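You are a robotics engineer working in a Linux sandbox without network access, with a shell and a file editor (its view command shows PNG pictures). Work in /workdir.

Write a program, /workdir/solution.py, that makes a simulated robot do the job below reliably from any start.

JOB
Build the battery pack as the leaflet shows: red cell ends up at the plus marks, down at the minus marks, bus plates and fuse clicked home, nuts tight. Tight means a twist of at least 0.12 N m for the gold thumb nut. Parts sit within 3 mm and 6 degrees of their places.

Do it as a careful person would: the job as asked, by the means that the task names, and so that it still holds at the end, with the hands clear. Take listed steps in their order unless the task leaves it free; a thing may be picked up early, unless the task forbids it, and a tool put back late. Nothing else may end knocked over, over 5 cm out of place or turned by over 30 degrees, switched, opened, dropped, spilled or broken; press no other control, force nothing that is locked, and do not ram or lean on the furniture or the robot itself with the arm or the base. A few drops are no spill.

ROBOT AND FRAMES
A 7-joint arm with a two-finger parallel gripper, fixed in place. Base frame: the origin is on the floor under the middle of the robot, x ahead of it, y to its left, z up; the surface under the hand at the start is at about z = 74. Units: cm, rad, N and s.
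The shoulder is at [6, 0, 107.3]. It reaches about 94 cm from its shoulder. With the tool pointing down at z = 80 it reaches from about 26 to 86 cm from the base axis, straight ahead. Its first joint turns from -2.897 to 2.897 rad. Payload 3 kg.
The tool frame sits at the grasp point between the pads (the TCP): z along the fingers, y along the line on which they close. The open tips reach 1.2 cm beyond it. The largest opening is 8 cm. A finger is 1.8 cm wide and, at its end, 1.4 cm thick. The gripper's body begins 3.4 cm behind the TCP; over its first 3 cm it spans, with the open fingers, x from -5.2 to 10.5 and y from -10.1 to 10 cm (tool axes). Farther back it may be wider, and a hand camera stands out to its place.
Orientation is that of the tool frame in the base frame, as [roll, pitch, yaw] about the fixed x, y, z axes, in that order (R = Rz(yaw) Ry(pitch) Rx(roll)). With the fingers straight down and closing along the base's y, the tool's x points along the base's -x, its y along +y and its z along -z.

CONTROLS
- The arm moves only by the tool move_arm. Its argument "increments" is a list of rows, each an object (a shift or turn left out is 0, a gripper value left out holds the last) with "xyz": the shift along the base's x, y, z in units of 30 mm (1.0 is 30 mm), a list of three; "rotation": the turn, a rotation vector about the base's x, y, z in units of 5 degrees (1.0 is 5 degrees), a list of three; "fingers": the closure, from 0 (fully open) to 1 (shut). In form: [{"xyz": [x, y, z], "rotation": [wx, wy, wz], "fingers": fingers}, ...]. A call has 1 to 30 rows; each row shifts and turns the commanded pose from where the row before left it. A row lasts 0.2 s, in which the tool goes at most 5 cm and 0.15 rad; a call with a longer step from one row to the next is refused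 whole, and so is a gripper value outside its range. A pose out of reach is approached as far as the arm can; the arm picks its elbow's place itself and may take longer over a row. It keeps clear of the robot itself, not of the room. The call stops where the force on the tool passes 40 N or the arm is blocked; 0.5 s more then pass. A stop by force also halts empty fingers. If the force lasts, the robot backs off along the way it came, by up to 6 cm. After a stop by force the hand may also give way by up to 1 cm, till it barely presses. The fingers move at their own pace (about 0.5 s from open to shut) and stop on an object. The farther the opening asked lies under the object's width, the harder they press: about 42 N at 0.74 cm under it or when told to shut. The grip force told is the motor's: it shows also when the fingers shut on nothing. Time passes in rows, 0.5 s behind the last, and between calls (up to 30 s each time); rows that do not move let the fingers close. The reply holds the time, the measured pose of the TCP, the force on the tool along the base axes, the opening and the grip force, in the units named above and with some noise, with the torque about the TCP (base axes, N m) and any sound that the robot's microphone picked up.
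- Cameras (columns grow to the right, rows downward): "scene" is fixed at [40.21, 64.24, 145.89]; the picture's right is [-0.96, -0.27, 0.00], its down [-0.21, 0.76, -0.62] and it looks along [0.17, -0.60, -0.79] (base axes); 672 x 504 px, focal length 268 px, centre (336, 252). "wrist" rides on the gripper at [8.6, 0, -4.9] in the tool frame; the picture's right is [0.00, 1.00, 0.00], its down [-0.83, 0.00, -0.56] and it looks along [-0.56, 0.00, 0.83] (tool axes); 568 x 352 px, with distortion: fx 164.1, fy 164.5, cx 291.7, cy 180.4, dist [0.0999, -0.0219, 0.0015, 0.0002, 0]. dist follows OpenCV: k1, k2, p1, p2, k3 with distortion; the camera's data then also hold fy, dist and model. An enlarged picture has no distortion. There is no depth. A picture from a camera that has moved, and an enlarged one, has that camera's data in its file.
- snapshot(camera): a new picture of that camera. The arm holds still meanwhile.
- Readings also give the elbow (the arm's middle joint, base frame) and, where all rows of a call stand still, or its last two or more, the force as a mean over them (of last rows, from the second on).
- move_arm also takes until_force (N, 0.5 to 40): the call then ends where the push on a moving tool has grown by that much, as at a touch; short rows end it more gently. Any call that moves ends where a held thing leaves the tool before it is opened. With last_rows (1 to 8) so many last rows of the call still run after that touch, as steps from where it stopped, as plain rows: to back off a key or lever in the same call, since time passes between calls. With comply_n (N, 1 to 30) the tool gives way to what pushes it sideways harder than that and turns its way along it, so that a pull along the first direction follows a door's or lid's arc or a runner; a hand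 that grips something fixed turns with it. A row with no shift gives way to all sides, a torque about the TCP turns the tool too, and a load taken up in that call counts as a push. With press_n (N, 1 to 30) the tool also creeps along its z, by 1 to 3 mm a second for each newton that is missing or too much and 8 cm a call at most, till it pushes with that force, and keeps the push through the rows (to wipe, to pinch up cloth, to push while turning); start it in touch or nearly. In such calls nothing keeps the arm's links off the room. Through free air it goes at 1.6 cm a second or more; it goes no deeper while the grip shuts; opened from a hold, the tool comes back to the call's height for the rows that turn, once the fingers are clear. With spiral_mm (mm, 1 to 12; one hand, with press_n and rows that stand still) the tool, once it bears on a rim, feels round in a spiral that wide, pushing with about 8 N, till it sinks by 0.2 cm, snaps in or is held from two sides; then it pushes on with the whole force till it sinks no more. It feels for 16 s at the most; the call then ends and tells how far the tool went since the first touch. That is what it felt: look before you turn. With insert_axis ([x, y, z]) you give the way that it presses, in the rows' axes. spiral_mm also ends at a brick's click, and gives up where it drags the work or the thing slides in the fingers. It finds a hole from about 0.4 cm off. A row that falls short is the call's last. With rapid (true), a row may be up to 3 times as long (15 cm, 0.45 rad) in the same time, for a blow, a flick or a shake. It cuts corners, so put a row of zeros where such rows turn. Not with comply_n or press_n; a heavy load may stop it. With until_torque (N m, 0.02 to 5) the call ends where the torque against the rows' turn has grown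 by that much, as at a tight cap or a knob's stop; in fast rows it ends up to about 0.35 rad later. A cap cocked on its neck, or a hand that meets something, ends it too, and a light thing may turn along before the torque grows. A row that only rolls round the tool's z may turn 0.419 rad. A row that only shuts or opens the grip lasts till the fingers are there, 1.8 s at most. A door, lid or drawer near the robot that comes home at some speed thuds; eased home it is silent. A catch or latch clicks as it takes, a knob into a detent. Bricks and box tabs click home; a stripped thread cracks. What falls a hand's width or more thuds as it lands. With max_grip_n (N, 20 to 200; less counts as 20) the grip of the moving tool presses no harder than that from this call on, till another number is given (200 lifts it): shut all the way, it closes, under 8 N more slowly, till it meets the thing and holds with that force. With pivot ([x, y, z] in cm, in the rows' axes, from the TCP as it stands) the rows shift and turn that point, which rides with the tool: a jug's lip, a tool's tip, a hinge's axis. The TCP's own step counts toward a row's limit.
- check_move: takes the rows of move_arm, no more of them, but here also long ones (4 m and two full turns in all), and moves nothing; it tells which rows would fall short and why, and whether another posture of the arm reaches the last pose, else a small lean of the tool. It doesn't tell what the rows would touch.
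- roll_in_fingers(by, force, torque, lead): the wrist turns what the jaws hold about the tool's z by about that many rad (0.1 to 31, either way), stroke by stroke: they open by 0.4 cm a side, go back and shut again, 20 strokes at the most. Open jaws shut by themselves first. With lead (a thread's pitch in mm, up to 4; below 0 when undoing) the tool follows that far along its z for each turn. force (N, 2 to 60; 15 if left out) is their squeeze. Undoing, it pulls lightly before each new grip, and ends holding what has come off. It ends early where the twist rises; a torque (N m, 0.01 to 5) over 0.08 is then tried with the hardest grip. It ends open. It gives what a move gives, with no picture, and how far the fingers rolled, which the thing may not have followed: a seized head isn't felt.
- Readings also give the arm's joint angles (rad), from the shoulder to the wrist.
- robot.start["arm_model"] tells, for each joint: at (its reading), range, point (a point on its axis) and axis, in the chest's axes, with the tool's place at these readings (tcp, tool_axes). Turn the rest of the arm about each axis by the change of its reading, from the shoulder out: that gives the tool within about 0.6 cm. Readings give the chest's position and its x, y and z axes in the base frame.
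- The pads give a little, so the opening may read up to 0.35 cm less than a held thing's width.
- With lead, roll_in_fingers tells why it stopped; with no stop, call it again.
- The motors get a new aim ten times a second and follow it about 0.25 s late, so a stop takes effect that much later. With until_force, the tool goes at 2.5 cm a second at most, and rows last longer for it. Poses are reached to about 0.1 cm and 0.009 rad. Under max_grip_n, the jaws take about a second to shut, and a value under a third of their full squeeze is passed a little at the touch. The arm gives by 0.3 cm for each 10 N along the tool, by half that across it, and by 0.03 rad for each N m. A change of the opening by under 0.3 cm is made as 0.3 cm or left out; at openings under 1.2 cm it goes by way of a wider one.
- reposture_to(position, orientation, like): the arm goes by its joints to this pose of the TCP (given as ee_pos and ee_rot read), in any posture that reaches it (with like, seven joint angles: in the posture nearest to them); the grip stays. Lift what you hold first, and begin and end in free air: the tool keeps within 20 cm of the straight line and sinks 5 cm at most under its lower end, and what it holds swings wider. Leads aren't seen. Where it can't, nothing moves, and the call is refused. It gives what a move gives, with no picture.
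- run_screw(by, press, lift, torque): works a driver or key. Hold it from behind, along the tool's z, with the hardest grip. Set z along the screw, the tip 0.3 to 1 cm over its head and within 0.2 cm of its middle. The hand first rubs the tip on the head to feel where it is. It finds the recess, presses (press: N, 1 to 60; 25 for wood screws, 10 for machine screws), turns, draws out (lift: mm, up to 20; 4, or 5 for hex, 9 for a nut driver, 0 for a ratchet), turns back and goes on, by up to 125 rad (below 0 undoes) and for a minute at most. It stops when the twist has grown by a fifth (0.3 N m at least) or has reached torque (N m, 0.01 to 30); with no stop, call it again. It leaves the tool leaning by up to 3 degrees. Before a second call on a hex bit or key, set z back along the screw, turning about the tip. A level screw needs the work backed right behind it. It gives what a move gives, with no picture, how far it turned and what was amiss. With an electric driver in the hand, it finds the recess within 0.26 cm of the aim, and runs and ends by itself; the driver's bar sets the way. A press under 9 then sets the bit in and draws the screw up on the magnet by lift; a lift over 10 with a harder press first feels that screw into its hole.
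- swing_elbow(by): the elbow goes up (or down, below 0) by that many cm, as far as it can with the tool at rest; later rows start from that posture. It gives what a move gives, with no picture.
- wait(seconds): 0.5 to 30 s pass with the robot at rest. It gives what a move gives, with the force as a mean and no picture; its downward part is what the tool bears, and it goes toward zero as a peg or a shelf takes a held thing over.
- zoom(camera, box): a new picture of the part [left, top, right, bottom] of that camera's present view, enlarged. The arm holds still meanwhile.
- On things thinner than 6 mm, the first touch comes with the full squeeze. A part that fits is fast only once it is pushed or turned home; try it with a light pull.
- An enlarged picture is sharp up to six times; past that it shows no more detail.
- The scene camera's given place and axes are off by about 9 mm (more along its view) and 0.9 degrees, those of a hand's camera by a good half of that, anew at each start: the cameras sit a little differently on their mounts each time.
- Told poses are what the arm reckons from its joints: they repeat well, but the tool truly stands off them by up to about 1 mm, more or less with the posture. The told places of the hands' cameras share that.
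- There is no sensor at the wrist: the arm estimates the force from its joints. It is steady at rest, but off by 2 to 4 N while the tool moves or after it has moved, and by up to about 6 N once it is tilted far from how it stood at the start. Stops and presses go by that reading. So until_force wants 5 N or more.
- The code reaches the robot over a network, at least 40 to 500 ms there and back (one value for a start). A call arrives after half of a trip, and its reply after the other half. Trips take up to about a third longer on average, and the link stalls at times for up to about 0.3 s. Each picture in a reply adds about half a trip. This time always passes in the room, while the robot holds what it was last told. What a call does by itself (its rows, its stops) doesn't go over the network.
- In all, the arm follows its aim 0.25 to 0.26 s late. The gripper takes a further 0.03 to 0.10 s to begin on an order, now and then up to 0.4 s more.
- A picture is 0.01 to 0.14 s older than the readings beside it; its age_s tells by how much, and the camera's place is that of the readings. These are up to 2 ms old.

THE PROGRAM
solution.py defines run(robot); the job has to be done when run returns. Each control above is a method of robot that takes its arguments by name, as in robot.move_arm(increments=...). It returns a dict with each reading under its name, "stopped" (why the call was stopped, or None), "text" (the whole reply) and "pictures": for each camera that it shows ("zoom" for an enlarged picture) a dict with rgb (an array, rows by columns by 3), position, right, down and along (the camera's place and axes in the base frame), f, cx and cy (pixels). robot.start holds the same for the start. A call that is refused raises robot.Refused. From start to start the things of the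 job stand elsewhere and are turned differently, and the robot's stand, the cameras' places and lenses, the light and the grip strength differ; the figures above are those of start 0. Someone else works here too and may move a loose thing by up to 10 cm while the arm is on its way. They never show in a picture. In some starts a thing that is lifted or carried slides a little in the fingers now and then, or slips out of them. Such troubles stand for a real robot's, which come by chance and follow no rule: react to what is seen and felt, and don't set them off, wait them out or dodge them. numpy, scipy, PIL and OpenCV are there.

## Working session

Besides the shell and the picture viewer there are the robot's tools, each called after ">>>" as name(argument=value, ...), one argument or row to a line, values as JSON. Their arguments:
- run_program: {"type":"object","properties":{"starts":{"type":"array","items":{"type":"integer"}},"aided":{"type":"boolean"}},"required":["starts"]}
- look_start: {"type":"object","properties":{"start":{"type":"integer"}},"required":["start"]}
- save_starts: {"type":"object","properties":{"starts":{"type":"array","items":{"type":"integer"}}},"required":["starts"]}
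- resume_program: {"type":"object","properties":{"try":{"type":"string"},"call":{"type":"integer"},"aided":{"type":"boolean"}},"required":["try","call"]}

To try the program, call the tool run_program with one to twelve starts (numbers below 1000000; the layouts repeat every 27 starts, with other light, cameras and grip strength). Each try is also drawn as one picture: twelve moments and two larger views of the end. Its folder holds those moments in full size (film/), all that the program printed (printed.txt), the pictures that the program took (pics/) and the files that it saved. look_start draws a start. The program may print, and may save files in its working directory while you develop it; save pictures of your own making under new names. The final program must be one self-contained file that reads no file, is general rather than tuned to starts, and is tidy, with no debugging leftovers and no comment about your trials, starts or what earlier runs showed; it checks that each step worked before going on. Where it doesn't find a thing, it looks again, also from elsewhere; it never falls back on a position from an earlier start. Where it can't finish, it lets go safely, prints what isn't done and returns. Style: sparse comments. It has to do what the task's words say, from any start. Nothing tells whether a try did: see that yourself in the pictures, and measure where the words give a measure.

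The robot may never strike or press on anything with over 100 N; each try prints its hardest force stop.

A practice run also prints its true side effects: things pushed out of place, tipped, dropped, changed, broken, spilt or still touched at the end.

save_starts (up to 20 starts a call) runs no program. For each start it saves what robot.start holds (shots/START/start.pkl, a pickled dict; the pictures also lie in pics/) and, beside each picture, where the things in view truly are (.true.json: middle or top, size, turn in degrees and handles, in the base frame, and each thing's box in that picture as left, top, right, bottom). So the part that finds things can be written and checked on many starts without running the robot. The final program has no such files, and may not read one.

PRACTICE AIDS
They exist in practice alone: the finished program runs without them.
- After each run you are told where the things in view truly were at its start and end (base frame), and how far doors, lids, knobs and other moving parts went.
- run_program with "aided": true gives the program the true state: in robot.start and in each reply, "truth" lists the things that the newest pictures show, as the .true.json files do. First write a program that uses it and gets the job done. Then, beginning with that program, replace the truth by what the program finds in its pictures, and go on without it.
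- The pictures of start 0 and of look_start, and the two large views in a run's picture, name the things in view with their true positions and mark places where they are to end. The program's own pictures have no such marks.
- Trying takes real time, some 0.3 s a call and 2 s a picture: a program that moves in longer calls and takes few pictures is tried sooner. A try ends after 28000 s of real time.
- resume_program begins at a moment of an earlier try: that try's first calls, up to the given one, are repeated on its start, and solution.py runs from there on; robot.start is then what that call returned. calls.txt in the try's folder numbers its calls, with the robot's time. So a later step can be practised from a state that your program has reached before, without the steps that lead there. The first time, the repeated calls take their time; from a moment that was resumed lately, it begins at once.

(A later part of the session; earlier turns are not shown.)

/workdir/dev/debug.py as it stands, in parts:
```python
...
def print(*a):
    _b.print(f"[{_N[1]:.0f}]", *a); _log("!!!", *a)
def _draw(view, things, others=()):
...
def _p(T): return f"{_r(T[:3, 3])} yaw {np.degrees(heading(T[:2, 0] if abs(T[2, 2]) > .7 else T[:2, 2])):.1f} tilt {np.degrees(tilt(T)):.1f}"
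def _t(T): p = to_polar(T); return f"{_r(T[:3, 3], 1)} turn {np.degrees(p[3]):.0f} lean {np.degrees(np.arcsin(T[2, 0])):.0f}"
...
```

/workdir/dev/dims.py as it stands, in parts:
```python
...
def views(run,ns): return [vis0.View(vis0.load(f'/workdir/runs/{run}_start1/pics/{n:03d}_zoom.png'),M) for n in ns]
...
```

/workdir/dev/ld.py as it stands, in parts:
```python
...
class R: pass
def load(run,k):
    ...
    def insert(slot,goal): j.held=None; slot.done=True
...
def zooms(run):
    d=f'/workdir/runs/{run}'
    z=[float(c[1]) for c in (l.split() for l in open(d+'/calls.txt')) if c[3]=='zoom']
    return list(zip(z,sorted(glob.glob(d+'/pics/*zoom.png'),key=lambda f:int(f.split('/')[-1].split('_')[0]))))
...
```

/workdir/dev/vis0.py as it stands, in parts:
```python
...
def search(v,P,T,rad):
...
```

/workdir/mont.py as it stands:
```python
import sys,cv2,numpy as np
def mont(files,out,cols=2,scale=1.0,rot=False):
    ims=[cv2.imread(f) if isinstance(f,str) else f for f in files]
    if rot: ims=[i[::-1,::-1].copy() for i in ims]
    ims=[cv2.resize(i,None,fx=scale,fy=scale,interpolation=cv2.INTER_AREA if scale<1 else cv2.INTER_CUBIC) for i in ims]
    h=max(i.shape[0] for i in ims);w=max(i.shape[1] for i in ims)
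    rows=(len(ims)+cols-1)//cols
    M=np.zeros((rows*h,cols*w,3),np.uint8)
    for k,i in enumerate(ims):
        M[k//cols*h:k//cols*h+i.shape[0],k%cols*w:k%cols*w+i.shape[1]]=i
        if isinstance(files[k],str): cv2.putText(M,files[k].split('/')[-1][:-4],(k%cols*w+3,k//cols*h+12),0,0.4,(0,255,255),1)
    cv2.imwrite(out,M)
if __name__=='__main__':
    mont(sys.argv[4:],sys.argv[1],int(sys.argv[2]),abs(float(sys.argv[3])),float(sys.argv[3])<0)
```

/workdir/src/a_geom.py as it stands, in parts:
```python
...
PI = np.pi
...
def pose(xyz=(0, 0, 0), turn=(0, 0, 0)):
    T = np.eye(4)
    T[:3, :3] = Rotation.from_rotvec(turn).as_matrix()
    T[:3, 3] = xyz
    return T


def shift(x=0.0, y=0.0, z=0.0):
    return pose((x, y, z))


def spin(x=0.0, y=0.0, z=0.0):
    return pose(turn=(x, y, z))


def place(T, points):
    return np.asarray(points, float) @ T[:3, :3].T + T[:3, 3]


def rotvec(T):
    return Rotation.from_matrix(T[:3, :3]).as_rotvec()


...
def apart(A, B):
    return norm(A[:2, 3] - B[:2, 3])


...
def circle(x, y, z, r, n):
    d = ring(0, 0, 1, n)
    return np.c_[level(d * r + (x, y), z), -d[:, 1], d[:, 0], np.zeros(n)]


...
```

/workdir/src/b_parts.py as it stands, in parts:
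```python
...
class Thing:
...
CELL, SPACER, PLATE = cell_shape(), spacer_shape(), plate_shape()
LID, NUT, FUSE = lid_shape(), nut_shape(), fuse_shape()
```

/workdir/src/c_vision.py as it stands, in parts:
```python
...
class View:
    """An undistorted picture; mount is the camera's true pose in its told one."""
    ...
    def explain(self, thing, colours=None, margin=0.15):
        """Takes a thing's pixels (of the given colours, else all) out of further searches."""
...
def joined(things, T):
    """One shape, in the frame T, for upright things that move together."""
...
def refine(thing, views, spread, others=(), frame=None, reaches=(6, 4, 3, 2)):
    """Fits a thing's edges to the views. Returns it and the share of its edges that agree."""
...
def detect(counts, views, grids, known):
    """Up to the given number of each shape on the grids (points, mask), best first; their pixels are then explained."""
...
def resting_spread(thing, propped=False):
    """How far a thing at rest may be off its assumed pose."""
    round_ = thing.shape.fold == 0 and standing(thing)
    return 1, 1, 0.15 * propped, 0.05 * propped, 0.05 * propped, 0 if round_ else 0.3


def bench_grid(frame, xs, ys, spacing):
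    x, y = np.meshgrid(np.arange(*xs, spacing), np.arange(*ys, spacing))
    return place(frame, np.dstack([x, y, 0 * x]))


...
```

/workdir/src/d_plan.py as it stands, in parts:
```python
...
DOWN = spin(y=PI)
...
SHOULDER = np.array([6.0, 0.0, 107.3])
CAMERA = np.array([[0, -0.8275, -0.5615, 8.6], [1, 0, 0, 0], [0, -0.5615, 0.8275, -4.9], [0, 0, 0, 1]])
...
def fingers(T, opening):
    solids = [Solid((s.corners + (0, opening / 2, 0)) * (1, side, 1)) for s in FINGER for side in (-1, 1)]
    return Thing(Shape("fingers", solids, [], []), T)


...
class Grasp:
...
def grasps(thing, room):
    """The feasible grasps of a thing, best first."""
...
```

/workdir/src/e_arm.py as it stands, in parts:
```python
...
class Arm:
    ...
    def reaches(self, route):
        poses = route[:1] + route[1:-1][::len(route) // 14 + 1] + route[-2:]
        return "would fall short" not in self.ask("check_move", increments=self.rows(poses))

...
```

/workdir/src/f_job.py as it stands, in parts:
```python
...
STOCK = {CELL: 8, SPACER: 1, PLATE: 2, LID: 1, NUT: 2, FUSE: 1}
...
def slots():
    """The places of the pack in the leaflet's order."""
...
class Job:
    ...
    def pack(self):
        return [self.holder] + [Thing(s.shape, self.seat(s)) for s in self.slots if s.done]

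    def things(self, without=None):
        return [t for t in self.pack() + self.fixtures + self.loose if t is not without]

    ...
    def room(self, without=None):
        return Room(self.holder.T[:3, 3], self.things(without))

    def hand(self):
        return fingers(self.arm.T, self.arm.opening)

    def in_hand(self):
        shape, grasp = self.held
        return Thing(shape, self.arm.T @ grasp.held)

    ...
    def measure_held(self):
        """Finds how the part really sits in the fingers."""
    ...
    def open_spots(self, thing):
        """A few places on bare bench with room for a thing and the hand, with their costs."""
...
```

View /tmp/m.png

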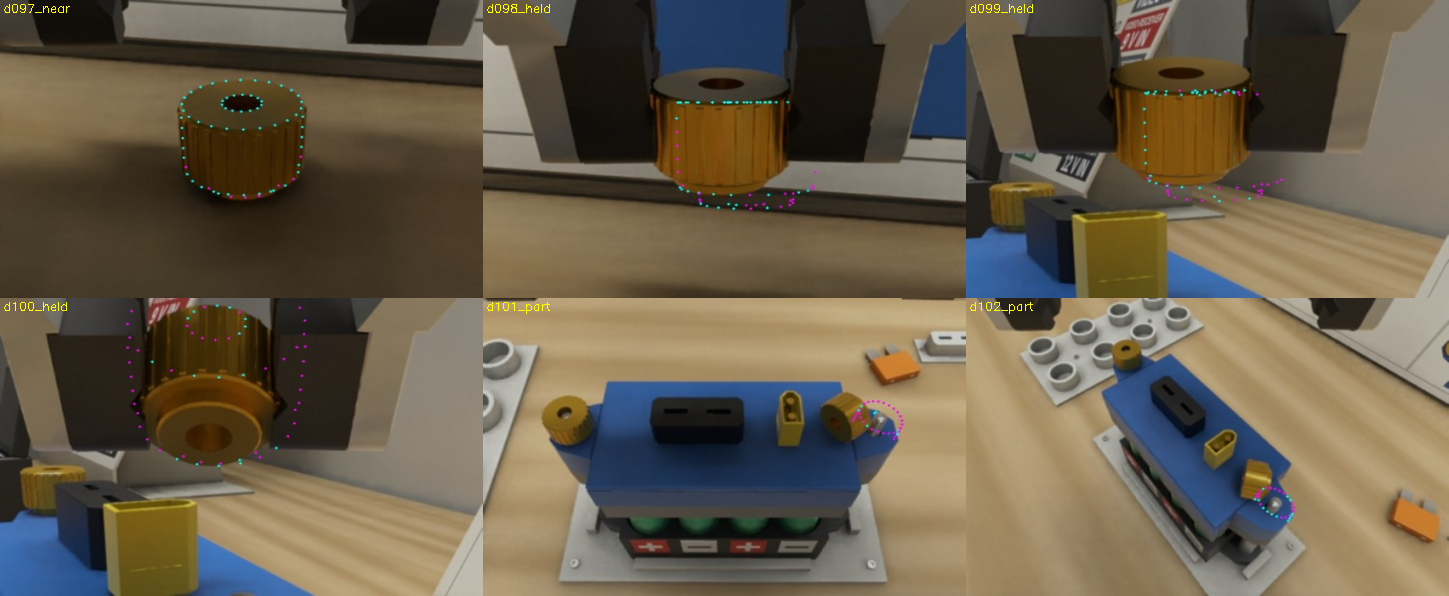

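```bash
cd /workdir; cat dev/t_nut.py; echo ------; cat dev/t_hand.py; echo -----; cat dev/t_fuse.py; echo ----; cat dev/rp.py
```

```text
from rp import *
from mont import mont
def nut(p):
    rb,zl,rt,rc,rh,zc=p
    e=[circle(0,0,1.2,rt,24),circle(0,0,zl,rb-0.04,24),circle(0,0,1.2,rh,14),circle(0,0,zc,rc,20)]
    return Shape('nut',[prism(ring(0,0,rb+.01,16),zl,1.2),prism(ring(0,0,rc+.01,16),0,zl)],e,[],[(0,0,rb,zl+.1,1.1,5),(0,0,rc,0,zl-.05,2)],fold=0)
P=np.array([.85,.2,.83,.58,.285,0])
items=[]
for t,kind,info in ((602,'t',(61.41,-0.36)),(826,'t',(62.54,-5.72)),(612,'h',(-29,76.1)),(620,'h',(-29,76.1)),(836,'h',(0,75.57)),(841,'h',(0,75.57))):
    pic=pic_at('014',t); v=View(pic,np.array([.18,.3,5.2]),M1); T=v.told@inv(CAMERA)
    if kind=='t': X=shift(*info,74.03); oth=[]; sp=(1,1,0,0,0,0); fr=None
    else:
        lean=np.radians(info[0]); z=(0.55 if info[0] else 0.3)+TIP*np.cos(lean)+.89*abs(np.sin(lean))
        X=T@inv(tool((0,0,z),0,lean)); oth=[fingers(T,1.55)]; sp=(.01,.1,.01 if info[0] else 0,0,0.002,0) ; fr=T@spin(y=-lean)
        fr=pose(X[:3,3],rotvec(X))
    items.append([pic,v,X,oth,sp,fr])
for it in range(5):
    sh=nut(P); ms=[]
    for I in items:
        pic,v,X,oth,sp,fr=I
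        th,s=refine(Thing(sh,X),[v],sp,oth,fr,(20,14,9,6,4,3) if it==0 else (6,4,3)); 
        if it==4: print(np.round((inv(fr if fr is not None else X)@th.T)[:3,3],2),round(np.degrees(tilt(inv(fr if fr is not None else X)@th.T)),1),round(s,2))
        I[2]=th.T
        Eall=sh.outline(place(inv(th.T),v.eye)); pts=place(th.T,Eall[:,:3])
        vis=~hidden(pts,v.eye,[th],-0.045)&~hidden(pts,v.eye,oth,.03)
        ms.append((vis,v.match(th.T,Eall[vis],8 if it<2 else 4)))
    def mis(p):
        s=nut(p); out=[]
        for I,(vis,(uv,n,off,f)) in zip(items,ms):
            E=s.outline(place(inv(I[2]),I[1].eye))[vis]
            out.append(((I[1].project(place(I[2],E[:,:3]))-uv)*n).sum(1)[f])
        return np.concatenate(out+[(p-P)*10])
    P=least_squares(mis,P,loss='cauchy').x; print(P.round(3))
ims=[]
for pic,v,X,oth,_,_ in items:
    ims.append(np.ascontiguousarray(_draw(v,[Thing(nut(P),X)],oth)) if 0 else np.ascontiguousarray(sys.modules['solution']._draw(v,[Thing(nut(P),X)],oth)))
mont(ims,'/tmp/m.png',3)
------
from t_det import *
mount=pose([0.094,-0.381,0.8925],[-0.0044,0.0039,0.0045])
ims=[]
for run,n,w in (('009',133,0),('009',103,1.66),('009',16,5.2),('009',80,5.26)):
    pic=load(f'/workdir/runs/{run}_start1/pics/{n:03d}_zoom.png'); v=View(pic,np.array([.18,.3,5.2]),mount)
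    T=v.told@inv(CAMERA); f=fingers(T,w); im=pic['rgb'][:,:,::-1].copy()
    for s in f.shape.solids:
        c=v.project(place(T,s.corners))
        for k in range(4):
            for a,b in ((k,(k+1)%4),(k+4,(k+1)%4+4),(k,k+4)): cv2.line(im,tuple(c[a].astype(int)),tuple(c[b].astype(int)),(0,0,255))
    ims.append(im)
print(len(FINGER_SKIN),len(BODY_SKIN))
mont(ims,'/workdir/pics/m.png',2,rot=True)
-----
import re,glob,json
from ld import *
from rp import load as loadpic
print=S._b.print
def cases():
  out=[]
  for d in sorted(glob.glob('/workdir/runs/0[12]*/state14.pkl')):
    d=d[:-12]; L=open(d+'/log.txt').read(); L=L[L.index('slot 14'):].splitlines()
    z=[c for c in (l.split() for l in open(d+'/calls.txt')) if c[3]=='zoom']; files=sorted(glob.glob(d+'/pics/*zoom.png'))
    if len(files)!=len(z): continue
    pic=lambda t: loadpic(files[int(np.argmin([abs(float(c[1])-t-0.2) for c in z]))])
    st=pickle.load(open(d+'/state14.pkl','rb'))
    for i,l in enumerate(L):
        m=re.search(r'plan cost .* w 2.86 open 4.2 .* lean (\d+) -> \[.*, (8\d\.\d)\]',l)
        if not m or 'held' not in L[i+3]: continue
        r=re.search(r'fuse \[(.*?)\] yaw (\S+)',L[i-1]); xyz=np.array(eval(r.group(1))); yaw=np.radians(float(r.group(2)))
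        F=pose(xyz,(0,0,yaw+PI/2))@spin(x=PI/2)
        t=[float(re.match(r'\[(\d+)\]',x).group(1)) for x in L[i+2:i+4]]
        V=[View(pic(x),st['wood'],st['mount']) for x in t]; Ts=[v.told@inv(CAMERA) for v in V]
        G=shift(z=-2.2)@Ts[0]; held=inv(G)@F; held[1,3]=0
        went=re.search(r'first touch: (\[.*?\])',' '.join(L[i:i+8]))
        out.append((d[14:],int(m.group(1)),V,Ts,held,went and went.group(1)))
  return out
if __name__=='__main__':
  for name,lean,V,Ts,held,went in cases():
    o=f'{name:12} L{lean} '
    for v,T in zip(V,Ts):
        th=Thing(FUSE,T@held); hand=[fingers(T,3.0)]
        a,sa=refine(th,[v],(0.1,0,0.1,0,0.02,0),hand,th.T,(9,6,4,3,2))
        b,sb=refine(a,[v],(0.1,0.1,0.1,0.03,0.02,0),hand,a.T,(4,3,2))
        tip=lambda t: place(inv(th.T),place(t.T,(0,0,-1.25)))*(1,np.sign(place(inv(th.T),v.eye)[1]),1)
        o+=f'| A {sa:.2f} B {sb:.2f} tip {(tip(b)+(0,0,1.25)).round(2)} tilt {np.degrees(rotvec(inv(th.T)@b.T)[0])*np.sign(place(inv(th.T),v.eye)[1]):.1f} '
    print(o,went)
----
import sys,glob,json; sys.path.insert(0,'/workdir')
from solution import *
from PIL import Image
def load(p):
    d=json.load(open(p[:-4]+'.json')); d['rgb']=np.array(Image.open(p).convert('RGB')); return d
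def pic_at(run,t):
    run=glob.glob(f'/workdir/runs/{run}*')[0]
    z=[c for c in (l.split() for l in open(run+'/calls.txt')) if c[3]=='zoom']
    k=int(np.argmin([abs(float(c[1])-t-0.2) for c in z])); return load(sorted(glob.glob(run+'/pics/*zoom.png'))[k])
M1=pose([0.12,-0.36,0.86],[-0.0044,0.0039,0.0045])
```

```bash
cd /workdir; cat > dev/hs.py <<'E'
import glob,re,sys,collections,numpy as np
R=collections.defaultdict(list)
for f in sorted(glob.glob('/workdir/runs/*/log.txt')):
    run=f.split('/')[-2]
    if int(run[:3])<int(sys.argv[1]): continue
    name=None
    for l in open(f):
        m=re.search(r'relook d\d+ (.*?) \[',l)
        if m: name=m.group(1)
        m=re.search(r'plan cost (\S+) w (\S+) .*? lean (\S+) ->',l)
        if m: lean=int(m.group(3)); k=0; w=m.group(2)
        m=re.search(r'held (d\d+) d (\[.*?\]) (\[.*?\]) sup (\S+)',l)
        if m: R[name].append((run,m.group(1),lean,w,k,eval(m.group(2)),eval(m.group(3)),float(m.group(4)))); k+=1
for n,L in R.items():
    d=np.array([x[5] for x in L]); r=np.array([x[6] for x in L]); s=np.array([x[7] for x in L])
    print('==',n,len(L),'sup pct',np.percentile(s,[2,10,50]).round(2),'|dy| pct',np.percentile(abs(d[:,1]),[50,90,98]).round(2))
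    for x in L:
        if abs(x[5][1])>0.16 or (abs(x[5][0])>0.2 and n!='cell') or abs(x[6][2])>1.5 or x[7]<0.6: print('   ',*x)
E
python3 dev/hs.py 16
```

```text
== cell 744 sup pct [0.71 0.8  0.9 ] |dy| pct [0.03 0.07 0.1 ]
    016_start0 d055 -29 2.08 0 [0.16, -0.19, -0.73] [2.0, -6.1, 2.8] 0.61
    016_start9 d008 -29 2.08 0 [-0.08, 0.17, -0.13] [-1.0, -0.9, -1.9] 0.8
    016_start9 d009 -29 2.08 1 [-0.09, 0.16, 0.1] [-1.6, -5.3, -2.8] 0.67
    017_start29 d020 0 2.08 1 [0.53, 0.02, -0.1] [-0.0, 5.8, -0.0] 0.57
    026_start57 d083 -29 2.08 0 [0.35, 0.05, -0.32] [0.0, 0.9, 0.0] 0.59
== spacer 83 sup pct [0.92 0.95 0.98] |dy| pct [0.03 0.08 0.12]
== bus plate 153 sup pct [0.75 0.79 0.87] |dy| pct [0.05 0.1  0.13]
    020_start34 d055 0 1.48 1 [0.12, -0.06, -0.06] [-1.8, 0.3, -2.3] 0.93
== lid 76 sup pct [0.86 0.89 0.94] |dy| pct [0.04 0.08 0.12]
== nut 155 sup pct [0.71 0.84 0.92] |dy| pct [0.03 0.08 0.13]
    031_start26 d098 -20 1.64 0 [0.36, -0.28, -0.11] [0.0, 14.7, 0.1] 0.71
    031_start26 d100 -20 1.64 2 [0.83, 0.33, -1.39] [0.0, -34.0, 0.0] 0.45
== fuse 126 sup pct [0.56 0.64 0.76] |dy| pct [0.04 0.09 0.14]
    016_start0 d107 -10 2.86 1 [0.0, 0.05, 0.02] [1.1, 0.0, 1.7] 0.68
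    016_start9 d089 40 2.86 0 [0.24, 0.01, 0.11] [0.8, 4.1, -0.7] 0.86
    017_start6 d113 -10 2.86 1 [-0.31, -0.0, 0.17] [-0.0, -0.8, -0.0] 0.93
    017_start8 d109 20 2.86 0 [0.69, -0.21, -0.62] [-0.0, 7.5, 0.0] 0.37
    017_start8 d110 20 2.86 1 [-0.27, -0.16, -0.1] [0.0, 29.3, -0.0] 0.4
    017_start8 d115 40 2.86 1 [-0.26, -0.04, 0.13] [-0.0, 0.5, -0.0] 0.81
    018_start11 d078 40 2.86 0 [0.03, -0.01, -0.03] [0.7, 4.8, 2.1] 0.87
    019_start33 d081 -10 2.86 1 [-0.25, 0.0, 0.22] [0.0, -1.2, 0.0] 1.0
    019_start33 d084 47 2.86 0 [-0.21, -0.03, 0.18] [-0.0, -0.5, 0.0] 0.83
    019_start35 d112 0 2.86 1 [-0.21, -0.01, 0.06] [-0.0, -2.8, -0.0] 0.93
    019_start36 d096 47 2.86 0 [0.42, 0.07, 0.33] [1.8, -10.0, 8.2] 0.71
    019_start36 d107 52 2.86 0 [0.38, -0.01, 0.6] [5.6, 6.6, 2.0] 0.93
    019_start62 d093 47 2.86 0 [0.22, -0.08, 0.58] [2.2, 3.3, -3.8] 0.75
    020_start31 d075 0 2.86 1 [-0.29, 0.02, 0.13] [0.0, -1.5, 0.0] 0.93
    020_start32 d075 0 2.86 1 [-0.21, 0.04, 0.16] [-0.5, -1.2, -0.4] 0.94
    025_start54 d051 10 2.86 0 [-0.05, 0.05, -0.01] [0.0, -0.0, -0.0] 0.57
    029_start18 d079 0 2.86 1 [0.0, 0.0, -0.05] [-0.0, -0.0, 0.0] 0.55
```

```bash
cd /workdir; cat > dev/t_held.py <<'E'
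"""Replays measure_held for the picks of dev runs."""
import re,glob,sys
sys.path.insert(0,'/workdir/dev')
from ld import *
from mont import mont
print=S._b.print
NAMES={s.name:s for s in STOCK}
def cases(pattern,only=None):
    for d in sorted(glob.glob(f'/workdir/runs/{pattern}/log.txt')):
        run=d.split('/')[-2]; Z=zooms(run); L=open(d).read().splitlines()
        if not glob.glob(f'/workdir/runs/{run}/state0.pkl'): continue
        pic=lambda t: loadpic(Z[int(np.argmin([abs(tt-t-0.2) for tt,_ in Z]))][1])
        k=0; rel=None; helds=[]
        for l in L+['[0] plan cost']:
            m=re.search(r'\] slot (\d+)',l)
            if (m or 'relook' in l or l.startswith('!!!') or 'plan cost' in l or 'blocked' in l) and helds:
                if only is None or rel[0] in only: yield run,kk,rel,w,[(pic(t),n,s) for t,n,s in helds]
                helds=[]; w=None
            if m: k=int(m.group(1))
            m=re.search(r'relook d\d+ (.*?) (\[.*?\]) yaw (\S+) tilt (\S+)',l)
            if m: rel=(m.group(1),eval(m.group(2)),float(m.group(3)),float(m.group(4))); kk=k
            m=re.search(r'plan cost \S+ w (\S+)',l)
            if m: w=float(m.group(1))
            m=re.search(r'^\[(\d+)\] held (d\d+) .* sup (\S+)',l)
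            if m and w: helds.append((float(m.group(1)),m.group(2),float(m.group(3))))
def setup(run,k,rel,w,pics):
    j=load(run,k); shape=NAMES[rel[0]]; yaw,t=np.radians(rel[2:])
    if abs(np.cos(t))>0.7: F=pose(rel[1],(0,0,yaw))@spin(x=PI*(t>2))
    elif shape is FUSE: F=pose(rel[1],(0,0,yaw+PI/2))@spin(x=PI/2)
    else: F=pose(rel[1],(0,0,yaw))@spin(y=PI/2)
    T0=View(pics[0][0],j.wood,j.mount).told@inv(CAMERA)
    G=shift(z=-2.2)@T0
    j.loose=[t for t in j.loose if apart(t.T,F)>1.5 or t.shape is not shape]
    j.held=shape,Grasp(G,w,w,w+1,inv(G)@F,0)
    return j
def measure(j,pic):
    v=View(pic,j.wood,j.mount); T=v.told@inv(CAMERA)
    j.arm.state=dict(ee_pos=T[:3,3],ee_rot=Rotation.from_matrix(T[:3,:3]).as_euler('xyz'),gripper_width=j.held[1].width-0.05)
    v.explain(j.hand()); j.zoom=lambda *a:v
    out=[]; S.DEBUG=lambda tag,*a: out.append(a)
    before=j.held[1].held.copy(); ok=j.measure_held(); view,fitted,sup,T,_,others=out[-1]
    new=inv(T)@fitted.T; m=fitted.shape.middle
    return ok,sup,place(new,m)-place(before,m),np.degrees(rotvec(new@inv(before))),lambda:np.ascontiguousarray(S._draw(view,[fitted],others))
if __name__=='__main__':
    ims=[]
    for c in cases(sys.argv[1],sys.argv[2].split(',')):
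        j=setup(*c); o=f'{c[0]} {c[2][0]} L{np.degrees(np.arcsin(j.held[1].T[2,0])):.0f}'
        for pic,n,s in c[4][:2]:
            ok,sup,d,r,im=measure(j,pic); o+=f' | {n} was {s} now {sup:.2f} {d.round(2).tolist()} {r.round(0).tolist()}'; ims.append(im())
        print(o,flush=True)
    mont(ims[:12],'/tmp/m.png',3,0.85)
E
python3 - <<'E'
import sys; sys.path.insert(0,'/workdir/dev')
from t_held import *
c=list(cases('031_start26',['nut']))[1]
j=setup(*c)
orig=S.refine
def rf(thing,views,spread,others=(),frame=None,reaches=(6,4,3,2)):
    r=orig(thing,views,spread,others,frame,reaches)
    T=j.arm.T; b=j.held[1].held; m=NUT.middle
    f=lambda t:((place(inv(T)@t.T,m)-place(b,m)).round(2).tolist(),round(np.degrees(rotvec(inv(T)@t.T@inv(b)))[1]))
    print(f(thing),spread,reaches[0],'->',f(r[0]),round(r[1],2)); ims.append(np.ascontiguousarray(S._draw(views[0],[r[0]],others))); 
    if len(ims)==1: ims.insert(0,np.ascontiguousarray(S._draw(views[0],[thing],others)))
    return r
S.refine=rf; ims=[]
print(measure(j,c[4][0][0])[:4]); mont(ims[:9],'/tmp/m.png',3,0.85)
E
```

```text
([0.0, 0.0, 0.0], 0) (0, 0.01, 0.1, 0.0, 0.02, 0.0) 6 -> ([0.03, -0.01, -0.03], 2) 0.31
([0.0, 0.0, 0.0], 0) (0.02, 0.01, 0.1, 0.0, 0.02, 0.0) 6 -> ([0.02, -0.02, -0.02], 1) 0.29
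([0.0, 0.0, 0.0], 0) (0, 0.01, 0.1, 0.0, 0.02, 0.0) 20 -> ([0.07, -0.01, -0.06], 5) 0.37
([0.0, 0.0, 0.0], 0) (0.02, 0.01, 0.1, 0.0, 0.02, 0.0) 20 -> ([0.26, -0.08, -0.2], 4) 0.43
([0.22, 0.0, -0.11], 14) (0, 0.01, 0.1, 0.0, 0.02, 0.0) 6 -> ([0.27, 0.05, -0.14], 17) 0.26
([0.22, 0.0, -0.11], 14) (0.02, 0.01, 0.1, 0.0, 0.02, 0.0) 6 -> ([-0.18, 0.01, 0.19], 14) 0.35
([0.22, 0.0, -0.11], 14) (0, 0.01, 0.1, 0.0, 0.02, 0.0) 20 -> ([0.11, -0.06, -0.08], 7) 0.37
([0.22, 0.0, -0.11], 14) (0.02, 0.01, 0.1, 0.0, 0.02, 0.0) 20 -> ([-0.77, 0.19, 0.68], 15) 0.71
([-0.09, -0.0, 0.13], 12) (0, 0.01, 0.1, 0.0, 0.02, 0.0) 6 -> ([-0.02, 0.0, 0.15], 15) 0.62
([-0.09, -0.0, 0.13], 12) (0.02, 0.01, 0.1, 0.0, 0.02, 0.0) 6 -> ([-0.55, 0.03, 0.52], 15) 0.72
([-0.09, -0.0, 0.13], 12) (0, 0.01, 0.1, 0.0, 0.02, 0.0) 20 -> ([-0.04, 0.0, 0.17], 14) 0.64
([-0.09, -0.0, 0.13], 12) (0.02, 0.01, 0.1, 0.0, 0.02, 0.0) 20 -> ([-0.81, 0.16, 0.7], 15) 0.74
([-0.81, 0.16, 0.7], 15) (0.02, 0.01, 0.1, 0.02, 0.02, 0.02) 20 -> ([-0.81, 0.16, 0.7], 15) 0.73
(np.True_, np.float64(0.7413793103448276), array([-0.80508819,  0.16170653,  0.69576856]), array([ 0.02823131, 14.51239203,  0.07861251]))
```

View /tmp/m.png

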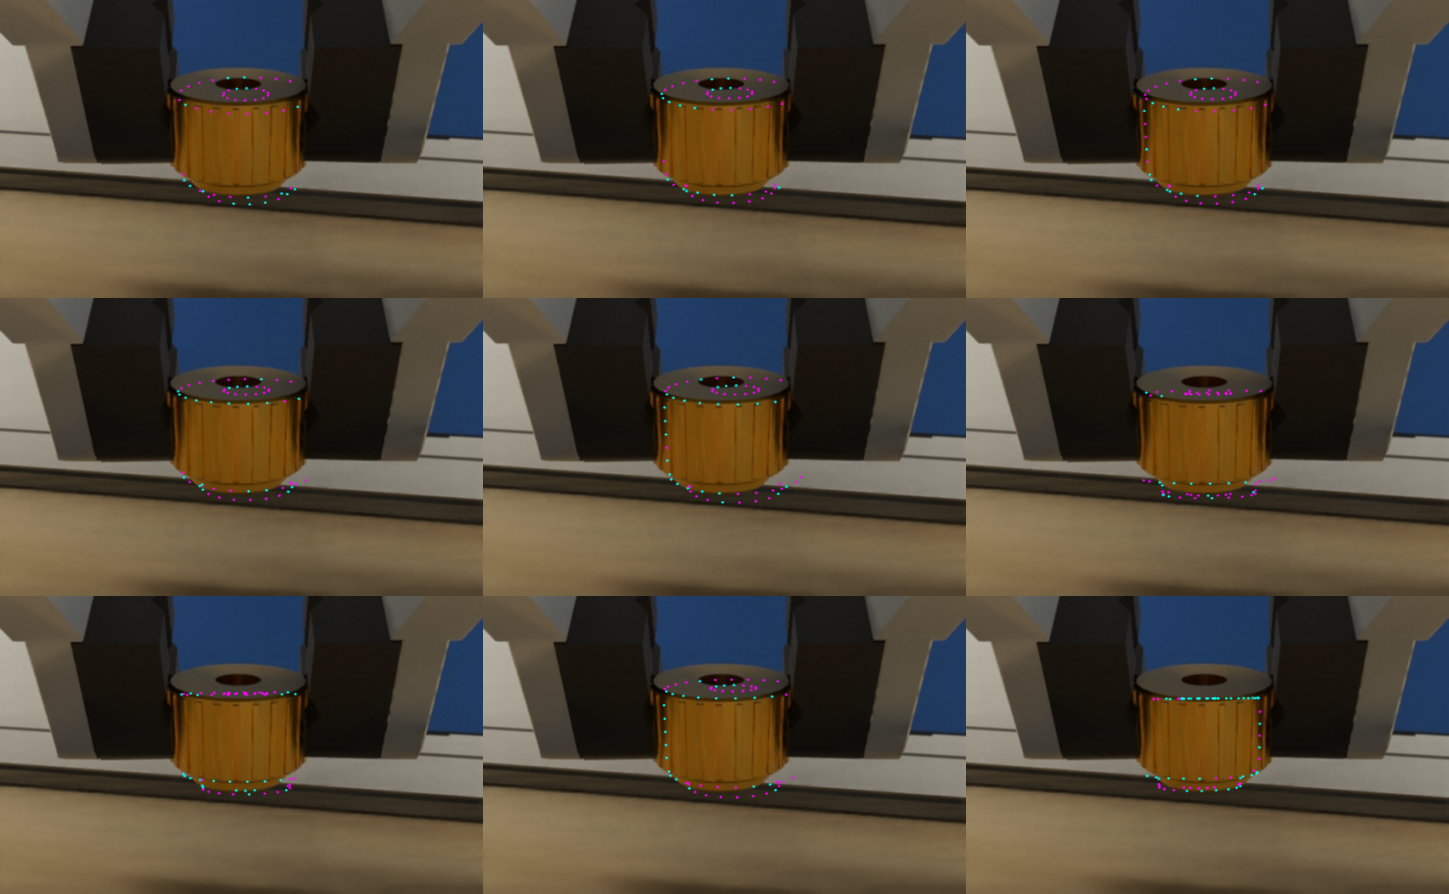

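```bash
cd /workdir; python3 - <<'E'
import sys; sys.path.insert(0,'/workdir/dev')
from ld import *
from mont import mont
print=S._b.print
ims=[]
for run,k in (('031_start24',14),('031_start26',13),('031_start21',8)):
    j=load(run,k); im=np.full((700,700,3),255,np.uint8)
    px=lambda p:(int(350+(p[0]-35)*7),int(350-(p[1]-50)*7))
    for r in (28,44,64,80): cv2.circle(im,px(SHOULDER),r*7,(200,200,200))
    for t in j.things():
        for s in t.shape.solids:
            c=place(t.T,s.corners); cv2.polylines(im,[cv2.convexHull(np.array([px(p) for p in c]))],True,(0,0,0))
    for s,c in j.spots: cv2.circle(im,px(s),int(c),(0,160,0),-1)
    th=[t for t in j.loose if t.shape is j.slots[k].shape][0]
    for c,s in j.open_spots(th): cv2.circle(im,px(s),12,(0,0,255),2); cv2.putText(im,f'{c:.1f}',px(s),0,0.6,(255,0,0),2)
    ims.append(im)
mont(ims,'/tmp/m.png',3,0.7)
E
```

```text
(no output)
```

View /tmp/m.png

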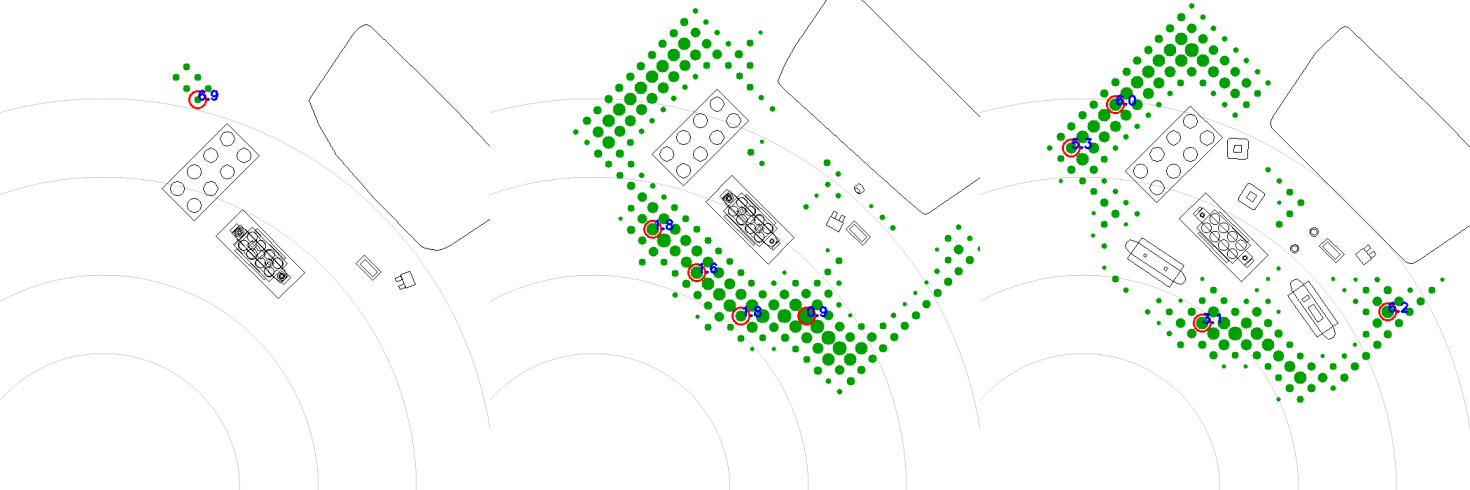

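```bash
cd /workdir; grep survey runs/031_start24/log.txt | cut -c1-30; cat > dev/t_bare.py <<'E'
import sys; sys.path.insert(0,'/workdir/dev')
from ld import *
from mont import mont
import re
print=S._b.print
PAL=np.array([(120,190,230),(0,200,0),(0,0,255),(255,0,0),(0,128,255),(0,220,220),(200,255,255),(200,200,200),(100,100,100),(0,0,0),(255,0,255)],np.uint8)
def views_of(j,run,t,n=12):
    V=[]
    for f in [f for tt,f in zooms(run) if tt<t+1][-n:]:
        v=View(loadpic(f),j.wood,j.mount); v.explain(fingers(v.told@inv(CAMERA),8)); V.append(v)
    return V
if __name__=='__main__':
    run=sys.argv[1]; t=float(re.findall(r'^\[(\d+)\] survey',open(f'/workdir/runs/{run}/log.txt').read(),re.M)[int(sys.argv[2])])
    j=load(run,0); V=views_of(j,run,t); print(j.wood,[v.wood.round(2) for v in V])
    ims=[]
    for v in V[:8]:
        ims+=[np.ascontiguousarray(S._draw(v,[])),np.ascontiguousarray(PAL[v.label][::-1,::-1])]
    mont(ims,'/tmp/m.png',4,0.65)
E
python3 dev/t_bare.py 031_start24 -1
```

```text
[77] survey d001 holder [38.16
[607] survey d063 holder [38.2
[0.12223196 0.32240093 5.5683227 ] [array([0.08, 0.32, 5.57], dtype=float32), array([0.07, 0.32, 5.57], dtype=float32), array([0.08, 0.32, 5.57], dtype=float32), array([0.08, 0.34, 5.57], dtype=float32), array([0.09, 0.33, 5.57], dtype=float32), array([0.09, 0.32, 5.57], dtype=float32), array([0.1 , 0.32, 5.57], dtype=float32), array([0.13, 0.32, 5.57], dtype=float32), array([0.09, 0.32, 5.57], dtype=float32), array([0.13, 0.32, 5.57], dtype=float32), array([0.1 , 0.32, 5.57], dtype=float32), array([0.11, 0.33, 5.57], dtype=float32)]
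```

View /tmp/m.png

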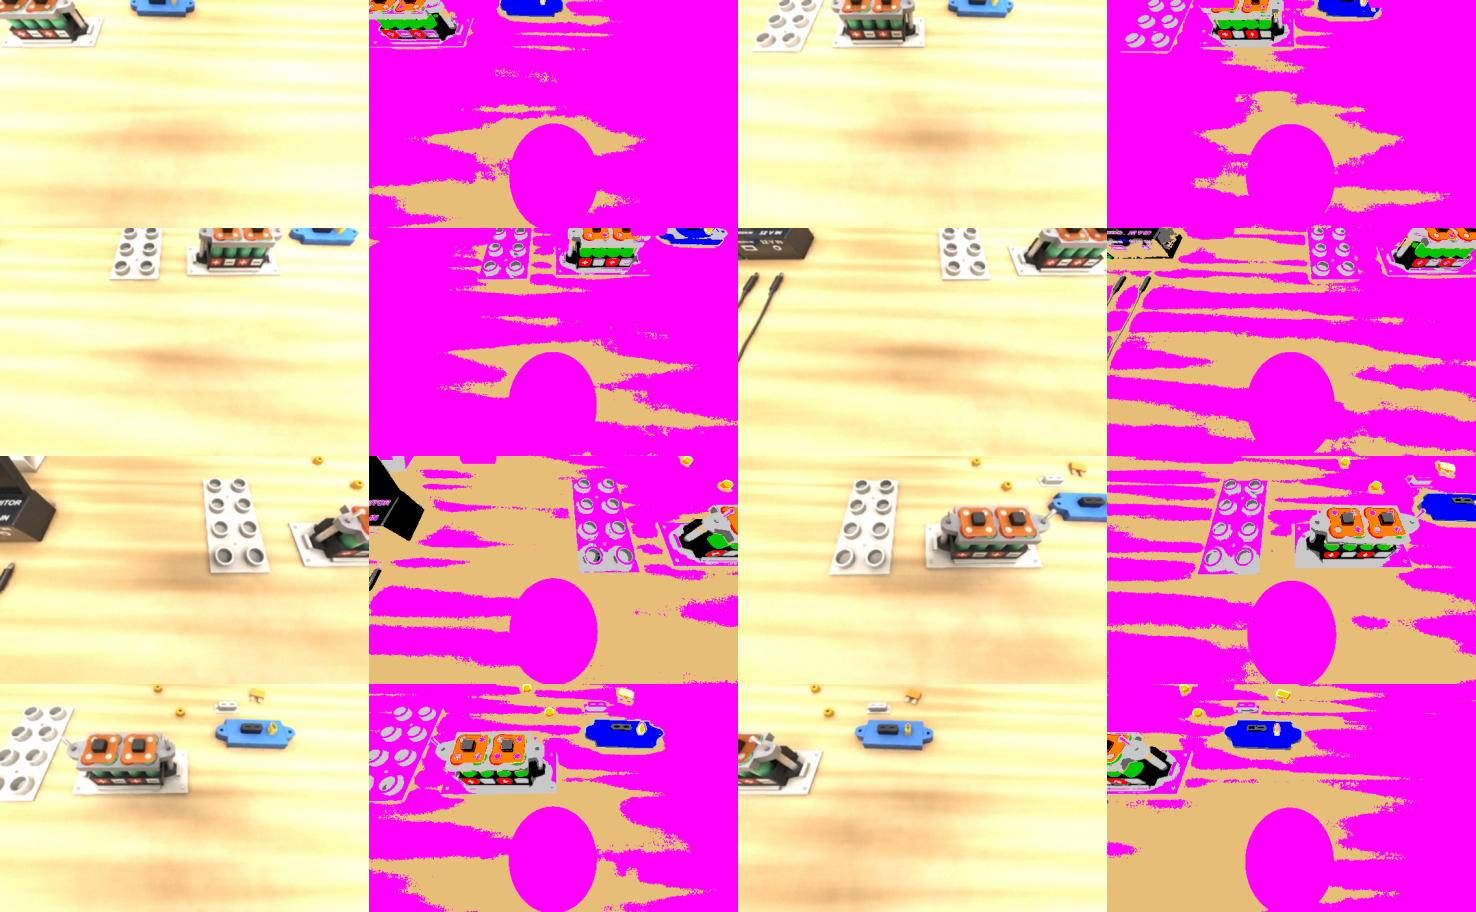

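```bash
cd /workdir; cat > dev/t_21.py <<'E'
import sys; sys.path.insert(0,'/workdir/dev')
from t_held import *
j=load('031_start21',8); P=lambda n:loadpic(f'/workdir/runs/030_start21/pics/{n}_zoom.png')
v=View(P(400),j.wood,j.mount)
g=bench_grid(shift(28,44,j.bench),(-15,15),(-15,15),0.35)
j.loose=[t for t in j.loose if t.shape is not SPACER]
for o in j.things():
    if o.shape.colours: v.explain(o,o.shape.colours)
sp=detect({SPACER:1},[v],[(g,None)],j.pack())[0]
sp,s=refine(sp,[v],resting_spread(sp),j.pack(),reaches=(12,8,6,4,3,2)); print(S._p(sp.T),s,'in holder',place(inv(j.holder.T),sp.middle))
G=shift(z=-2.2)@View(P(411),j.wood,j.mount).told@inv(CAMERA)
held=inv(G)@sp.T; print('held',held[:3,3].round(2),np.degrees(rotvec(held@DOWN)).round(1),'tcp in spacer',inv(held)[:3,3].round(2))
j.loose.append(sp)
gs=grasps(sp,j.room(sp))
for x in gs[:8]: print(round(x.cost,1),x.width,S._t(x.T),inv(x.held)[:3,3].round(2),round(x.span,2))
g=min(gs,key=lambda x:norm(x.T-G)); print('used',round(g.cost,1),inv(g.held)[:3,3].round(2),g.span, np.degrees(rotvec(g.T@inv(G))).round(1))
j.loose.remove(sp); j.held=SPACER,g; ims=[]
for n in (411,414,429,432,443):
    ok,sup,d,r,im=measure(j,P(n)); print(n,round(sup,2),d.round(2),r.round(1)); ims.append(im())
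mont(ims,'/tmp/m.png',3,0.85)
E
python3 dev/t_21.py
```

```text
[26.74, 44.39, 74.05] yaw -33.8 tilt 0.0 1.0 in holder [ -0.44203995 -10.83304147   0.925     ]
held [2.97 0.73 1.43] [ 1.00e-01  4.00e-01 -1.66e+02] tcp in spacer [-3.06 -0.01  1.42]
2.7 5.27 [23.3, 46.7, 75.7] turn 76 lean 20 [-4.2   0.    1.65] 5.27
2.9 5.27 [23.3, 46.7, 75.8] turn 76 lean 30 [-4.2  0.   1.7] 5.27
3.8 5.27 [24.3, 46.1, 75.7] turn 92 lean 20 [-3.    0.    1.65] 5.8
3.8 5.27 [25.5, 45.2, 75.8] turn 94 lean 30 [-1.5 -0.   1.7] 5.8
4.0 5.27 [24.3, 46.1, 75.8] turn 92 lean 30 [-3.   0.   1.7] 5.8
4.1 5.27 [24.3, 46.1, 75.5] turn 92 lean -0 [-3.    0.    1.42] 5.8
4.1 5.27 [23.3, 46.7, 75.6] turn 91 lean 10 [-4.2   0.    1.56] 5.8
4.2 5.27 [24.3, 46.1, 75.6] turn 92 lean 10 [-3.    0.    1.56] 5.8
used 4.1 [-3.    0.    1.42] 5.801495589073239 [ 0.3 -0.   0.3]
411 0.97 [-0.    0.21 -0.03] [-0.1  0.3  3.9]
414 0.92 [-0. -0.  0.] [ 0. -0. -0.]
429 0.92 [-0.07 -0.11 -0.53] [ 2.5  9.4 -2.3]
432 0.92 [ 0. -0.  0.] [-0.1 -0.  -0. ]
443 0.85 [-0.23 -0.06 -0.61] [ 0.3 13.4 -1.4]
```

View /tmp/m.png

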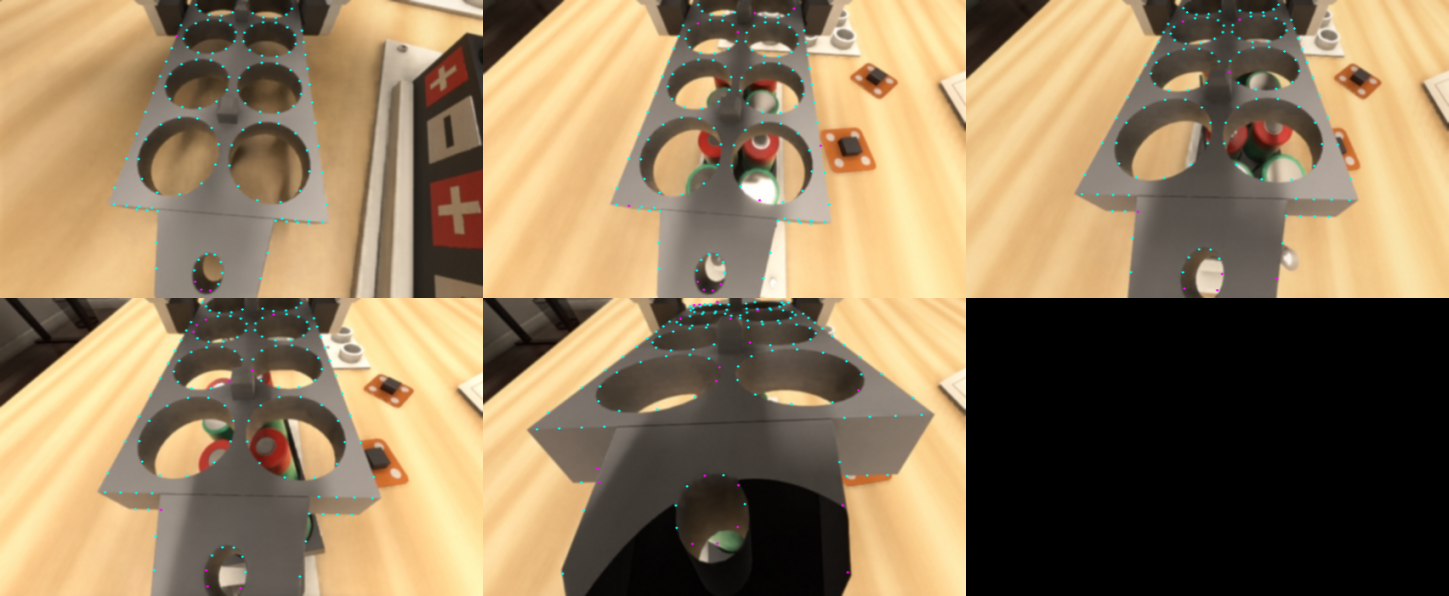

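```bash
cd /workdir; cat >> dev/t_21.py <<'E'
ims=[]
for n in (335,407,411,414,429,432,481):
    v=View(P(n),j.wood,j.mount); T=v.told@inv(CAMERA); others=[fingers(T,5.3)]
    if 411<=n<481:
        if n==411: j.held[1].held=held0=[x for x in grasps(sp,j.room()) if abs(inv(x.held)[0,3]+3)<.01 and x.span>5.5 and abs(x.T[2,0])<.01][0].held
        measure(j,P(n)); others.append(j.in_hand())
    pack=Thing(joined(j.pack(),j.holder.T),j.holder.T)
    f,s=refine(pack,[v],(0.3,0.3,0,0,0,0.05),others,reaches=(9,6,4,3,2)); d=inv(pack.T)@f.T
    print(n,round(s,2),d[:3,3].round(2),np.degrees(rotvec(d)).round(2))
    ims.append(np.ascontiguousarray(S._draw(v,[pack,j.fixtures[0]],others)))
mont(ims,'/tmp/m.png',3,0.85)
E
python3 dev/t_21.py | tail -7
```

```text
335 0.79 [ 0.05 -0.03  0.  ] [0.   0.   0.26]
407 1.0 [ 0.   -0.04  0.  ] [0.   0.   0.31]
411 0.89 [ 0.03 -0.07  0.  ] [0.   0.   0.39]
414 0.0 [0. 0. 0.] [0. 0. 0.]
429 0.0 [0. 0. 0.] [0. 0. 0.]
432 0.0 [0. 0. 0.] [0. 0. 0.]
481 0.38 [ 0.08 -0.09  0.  ] [0.   0.   3.42]
```

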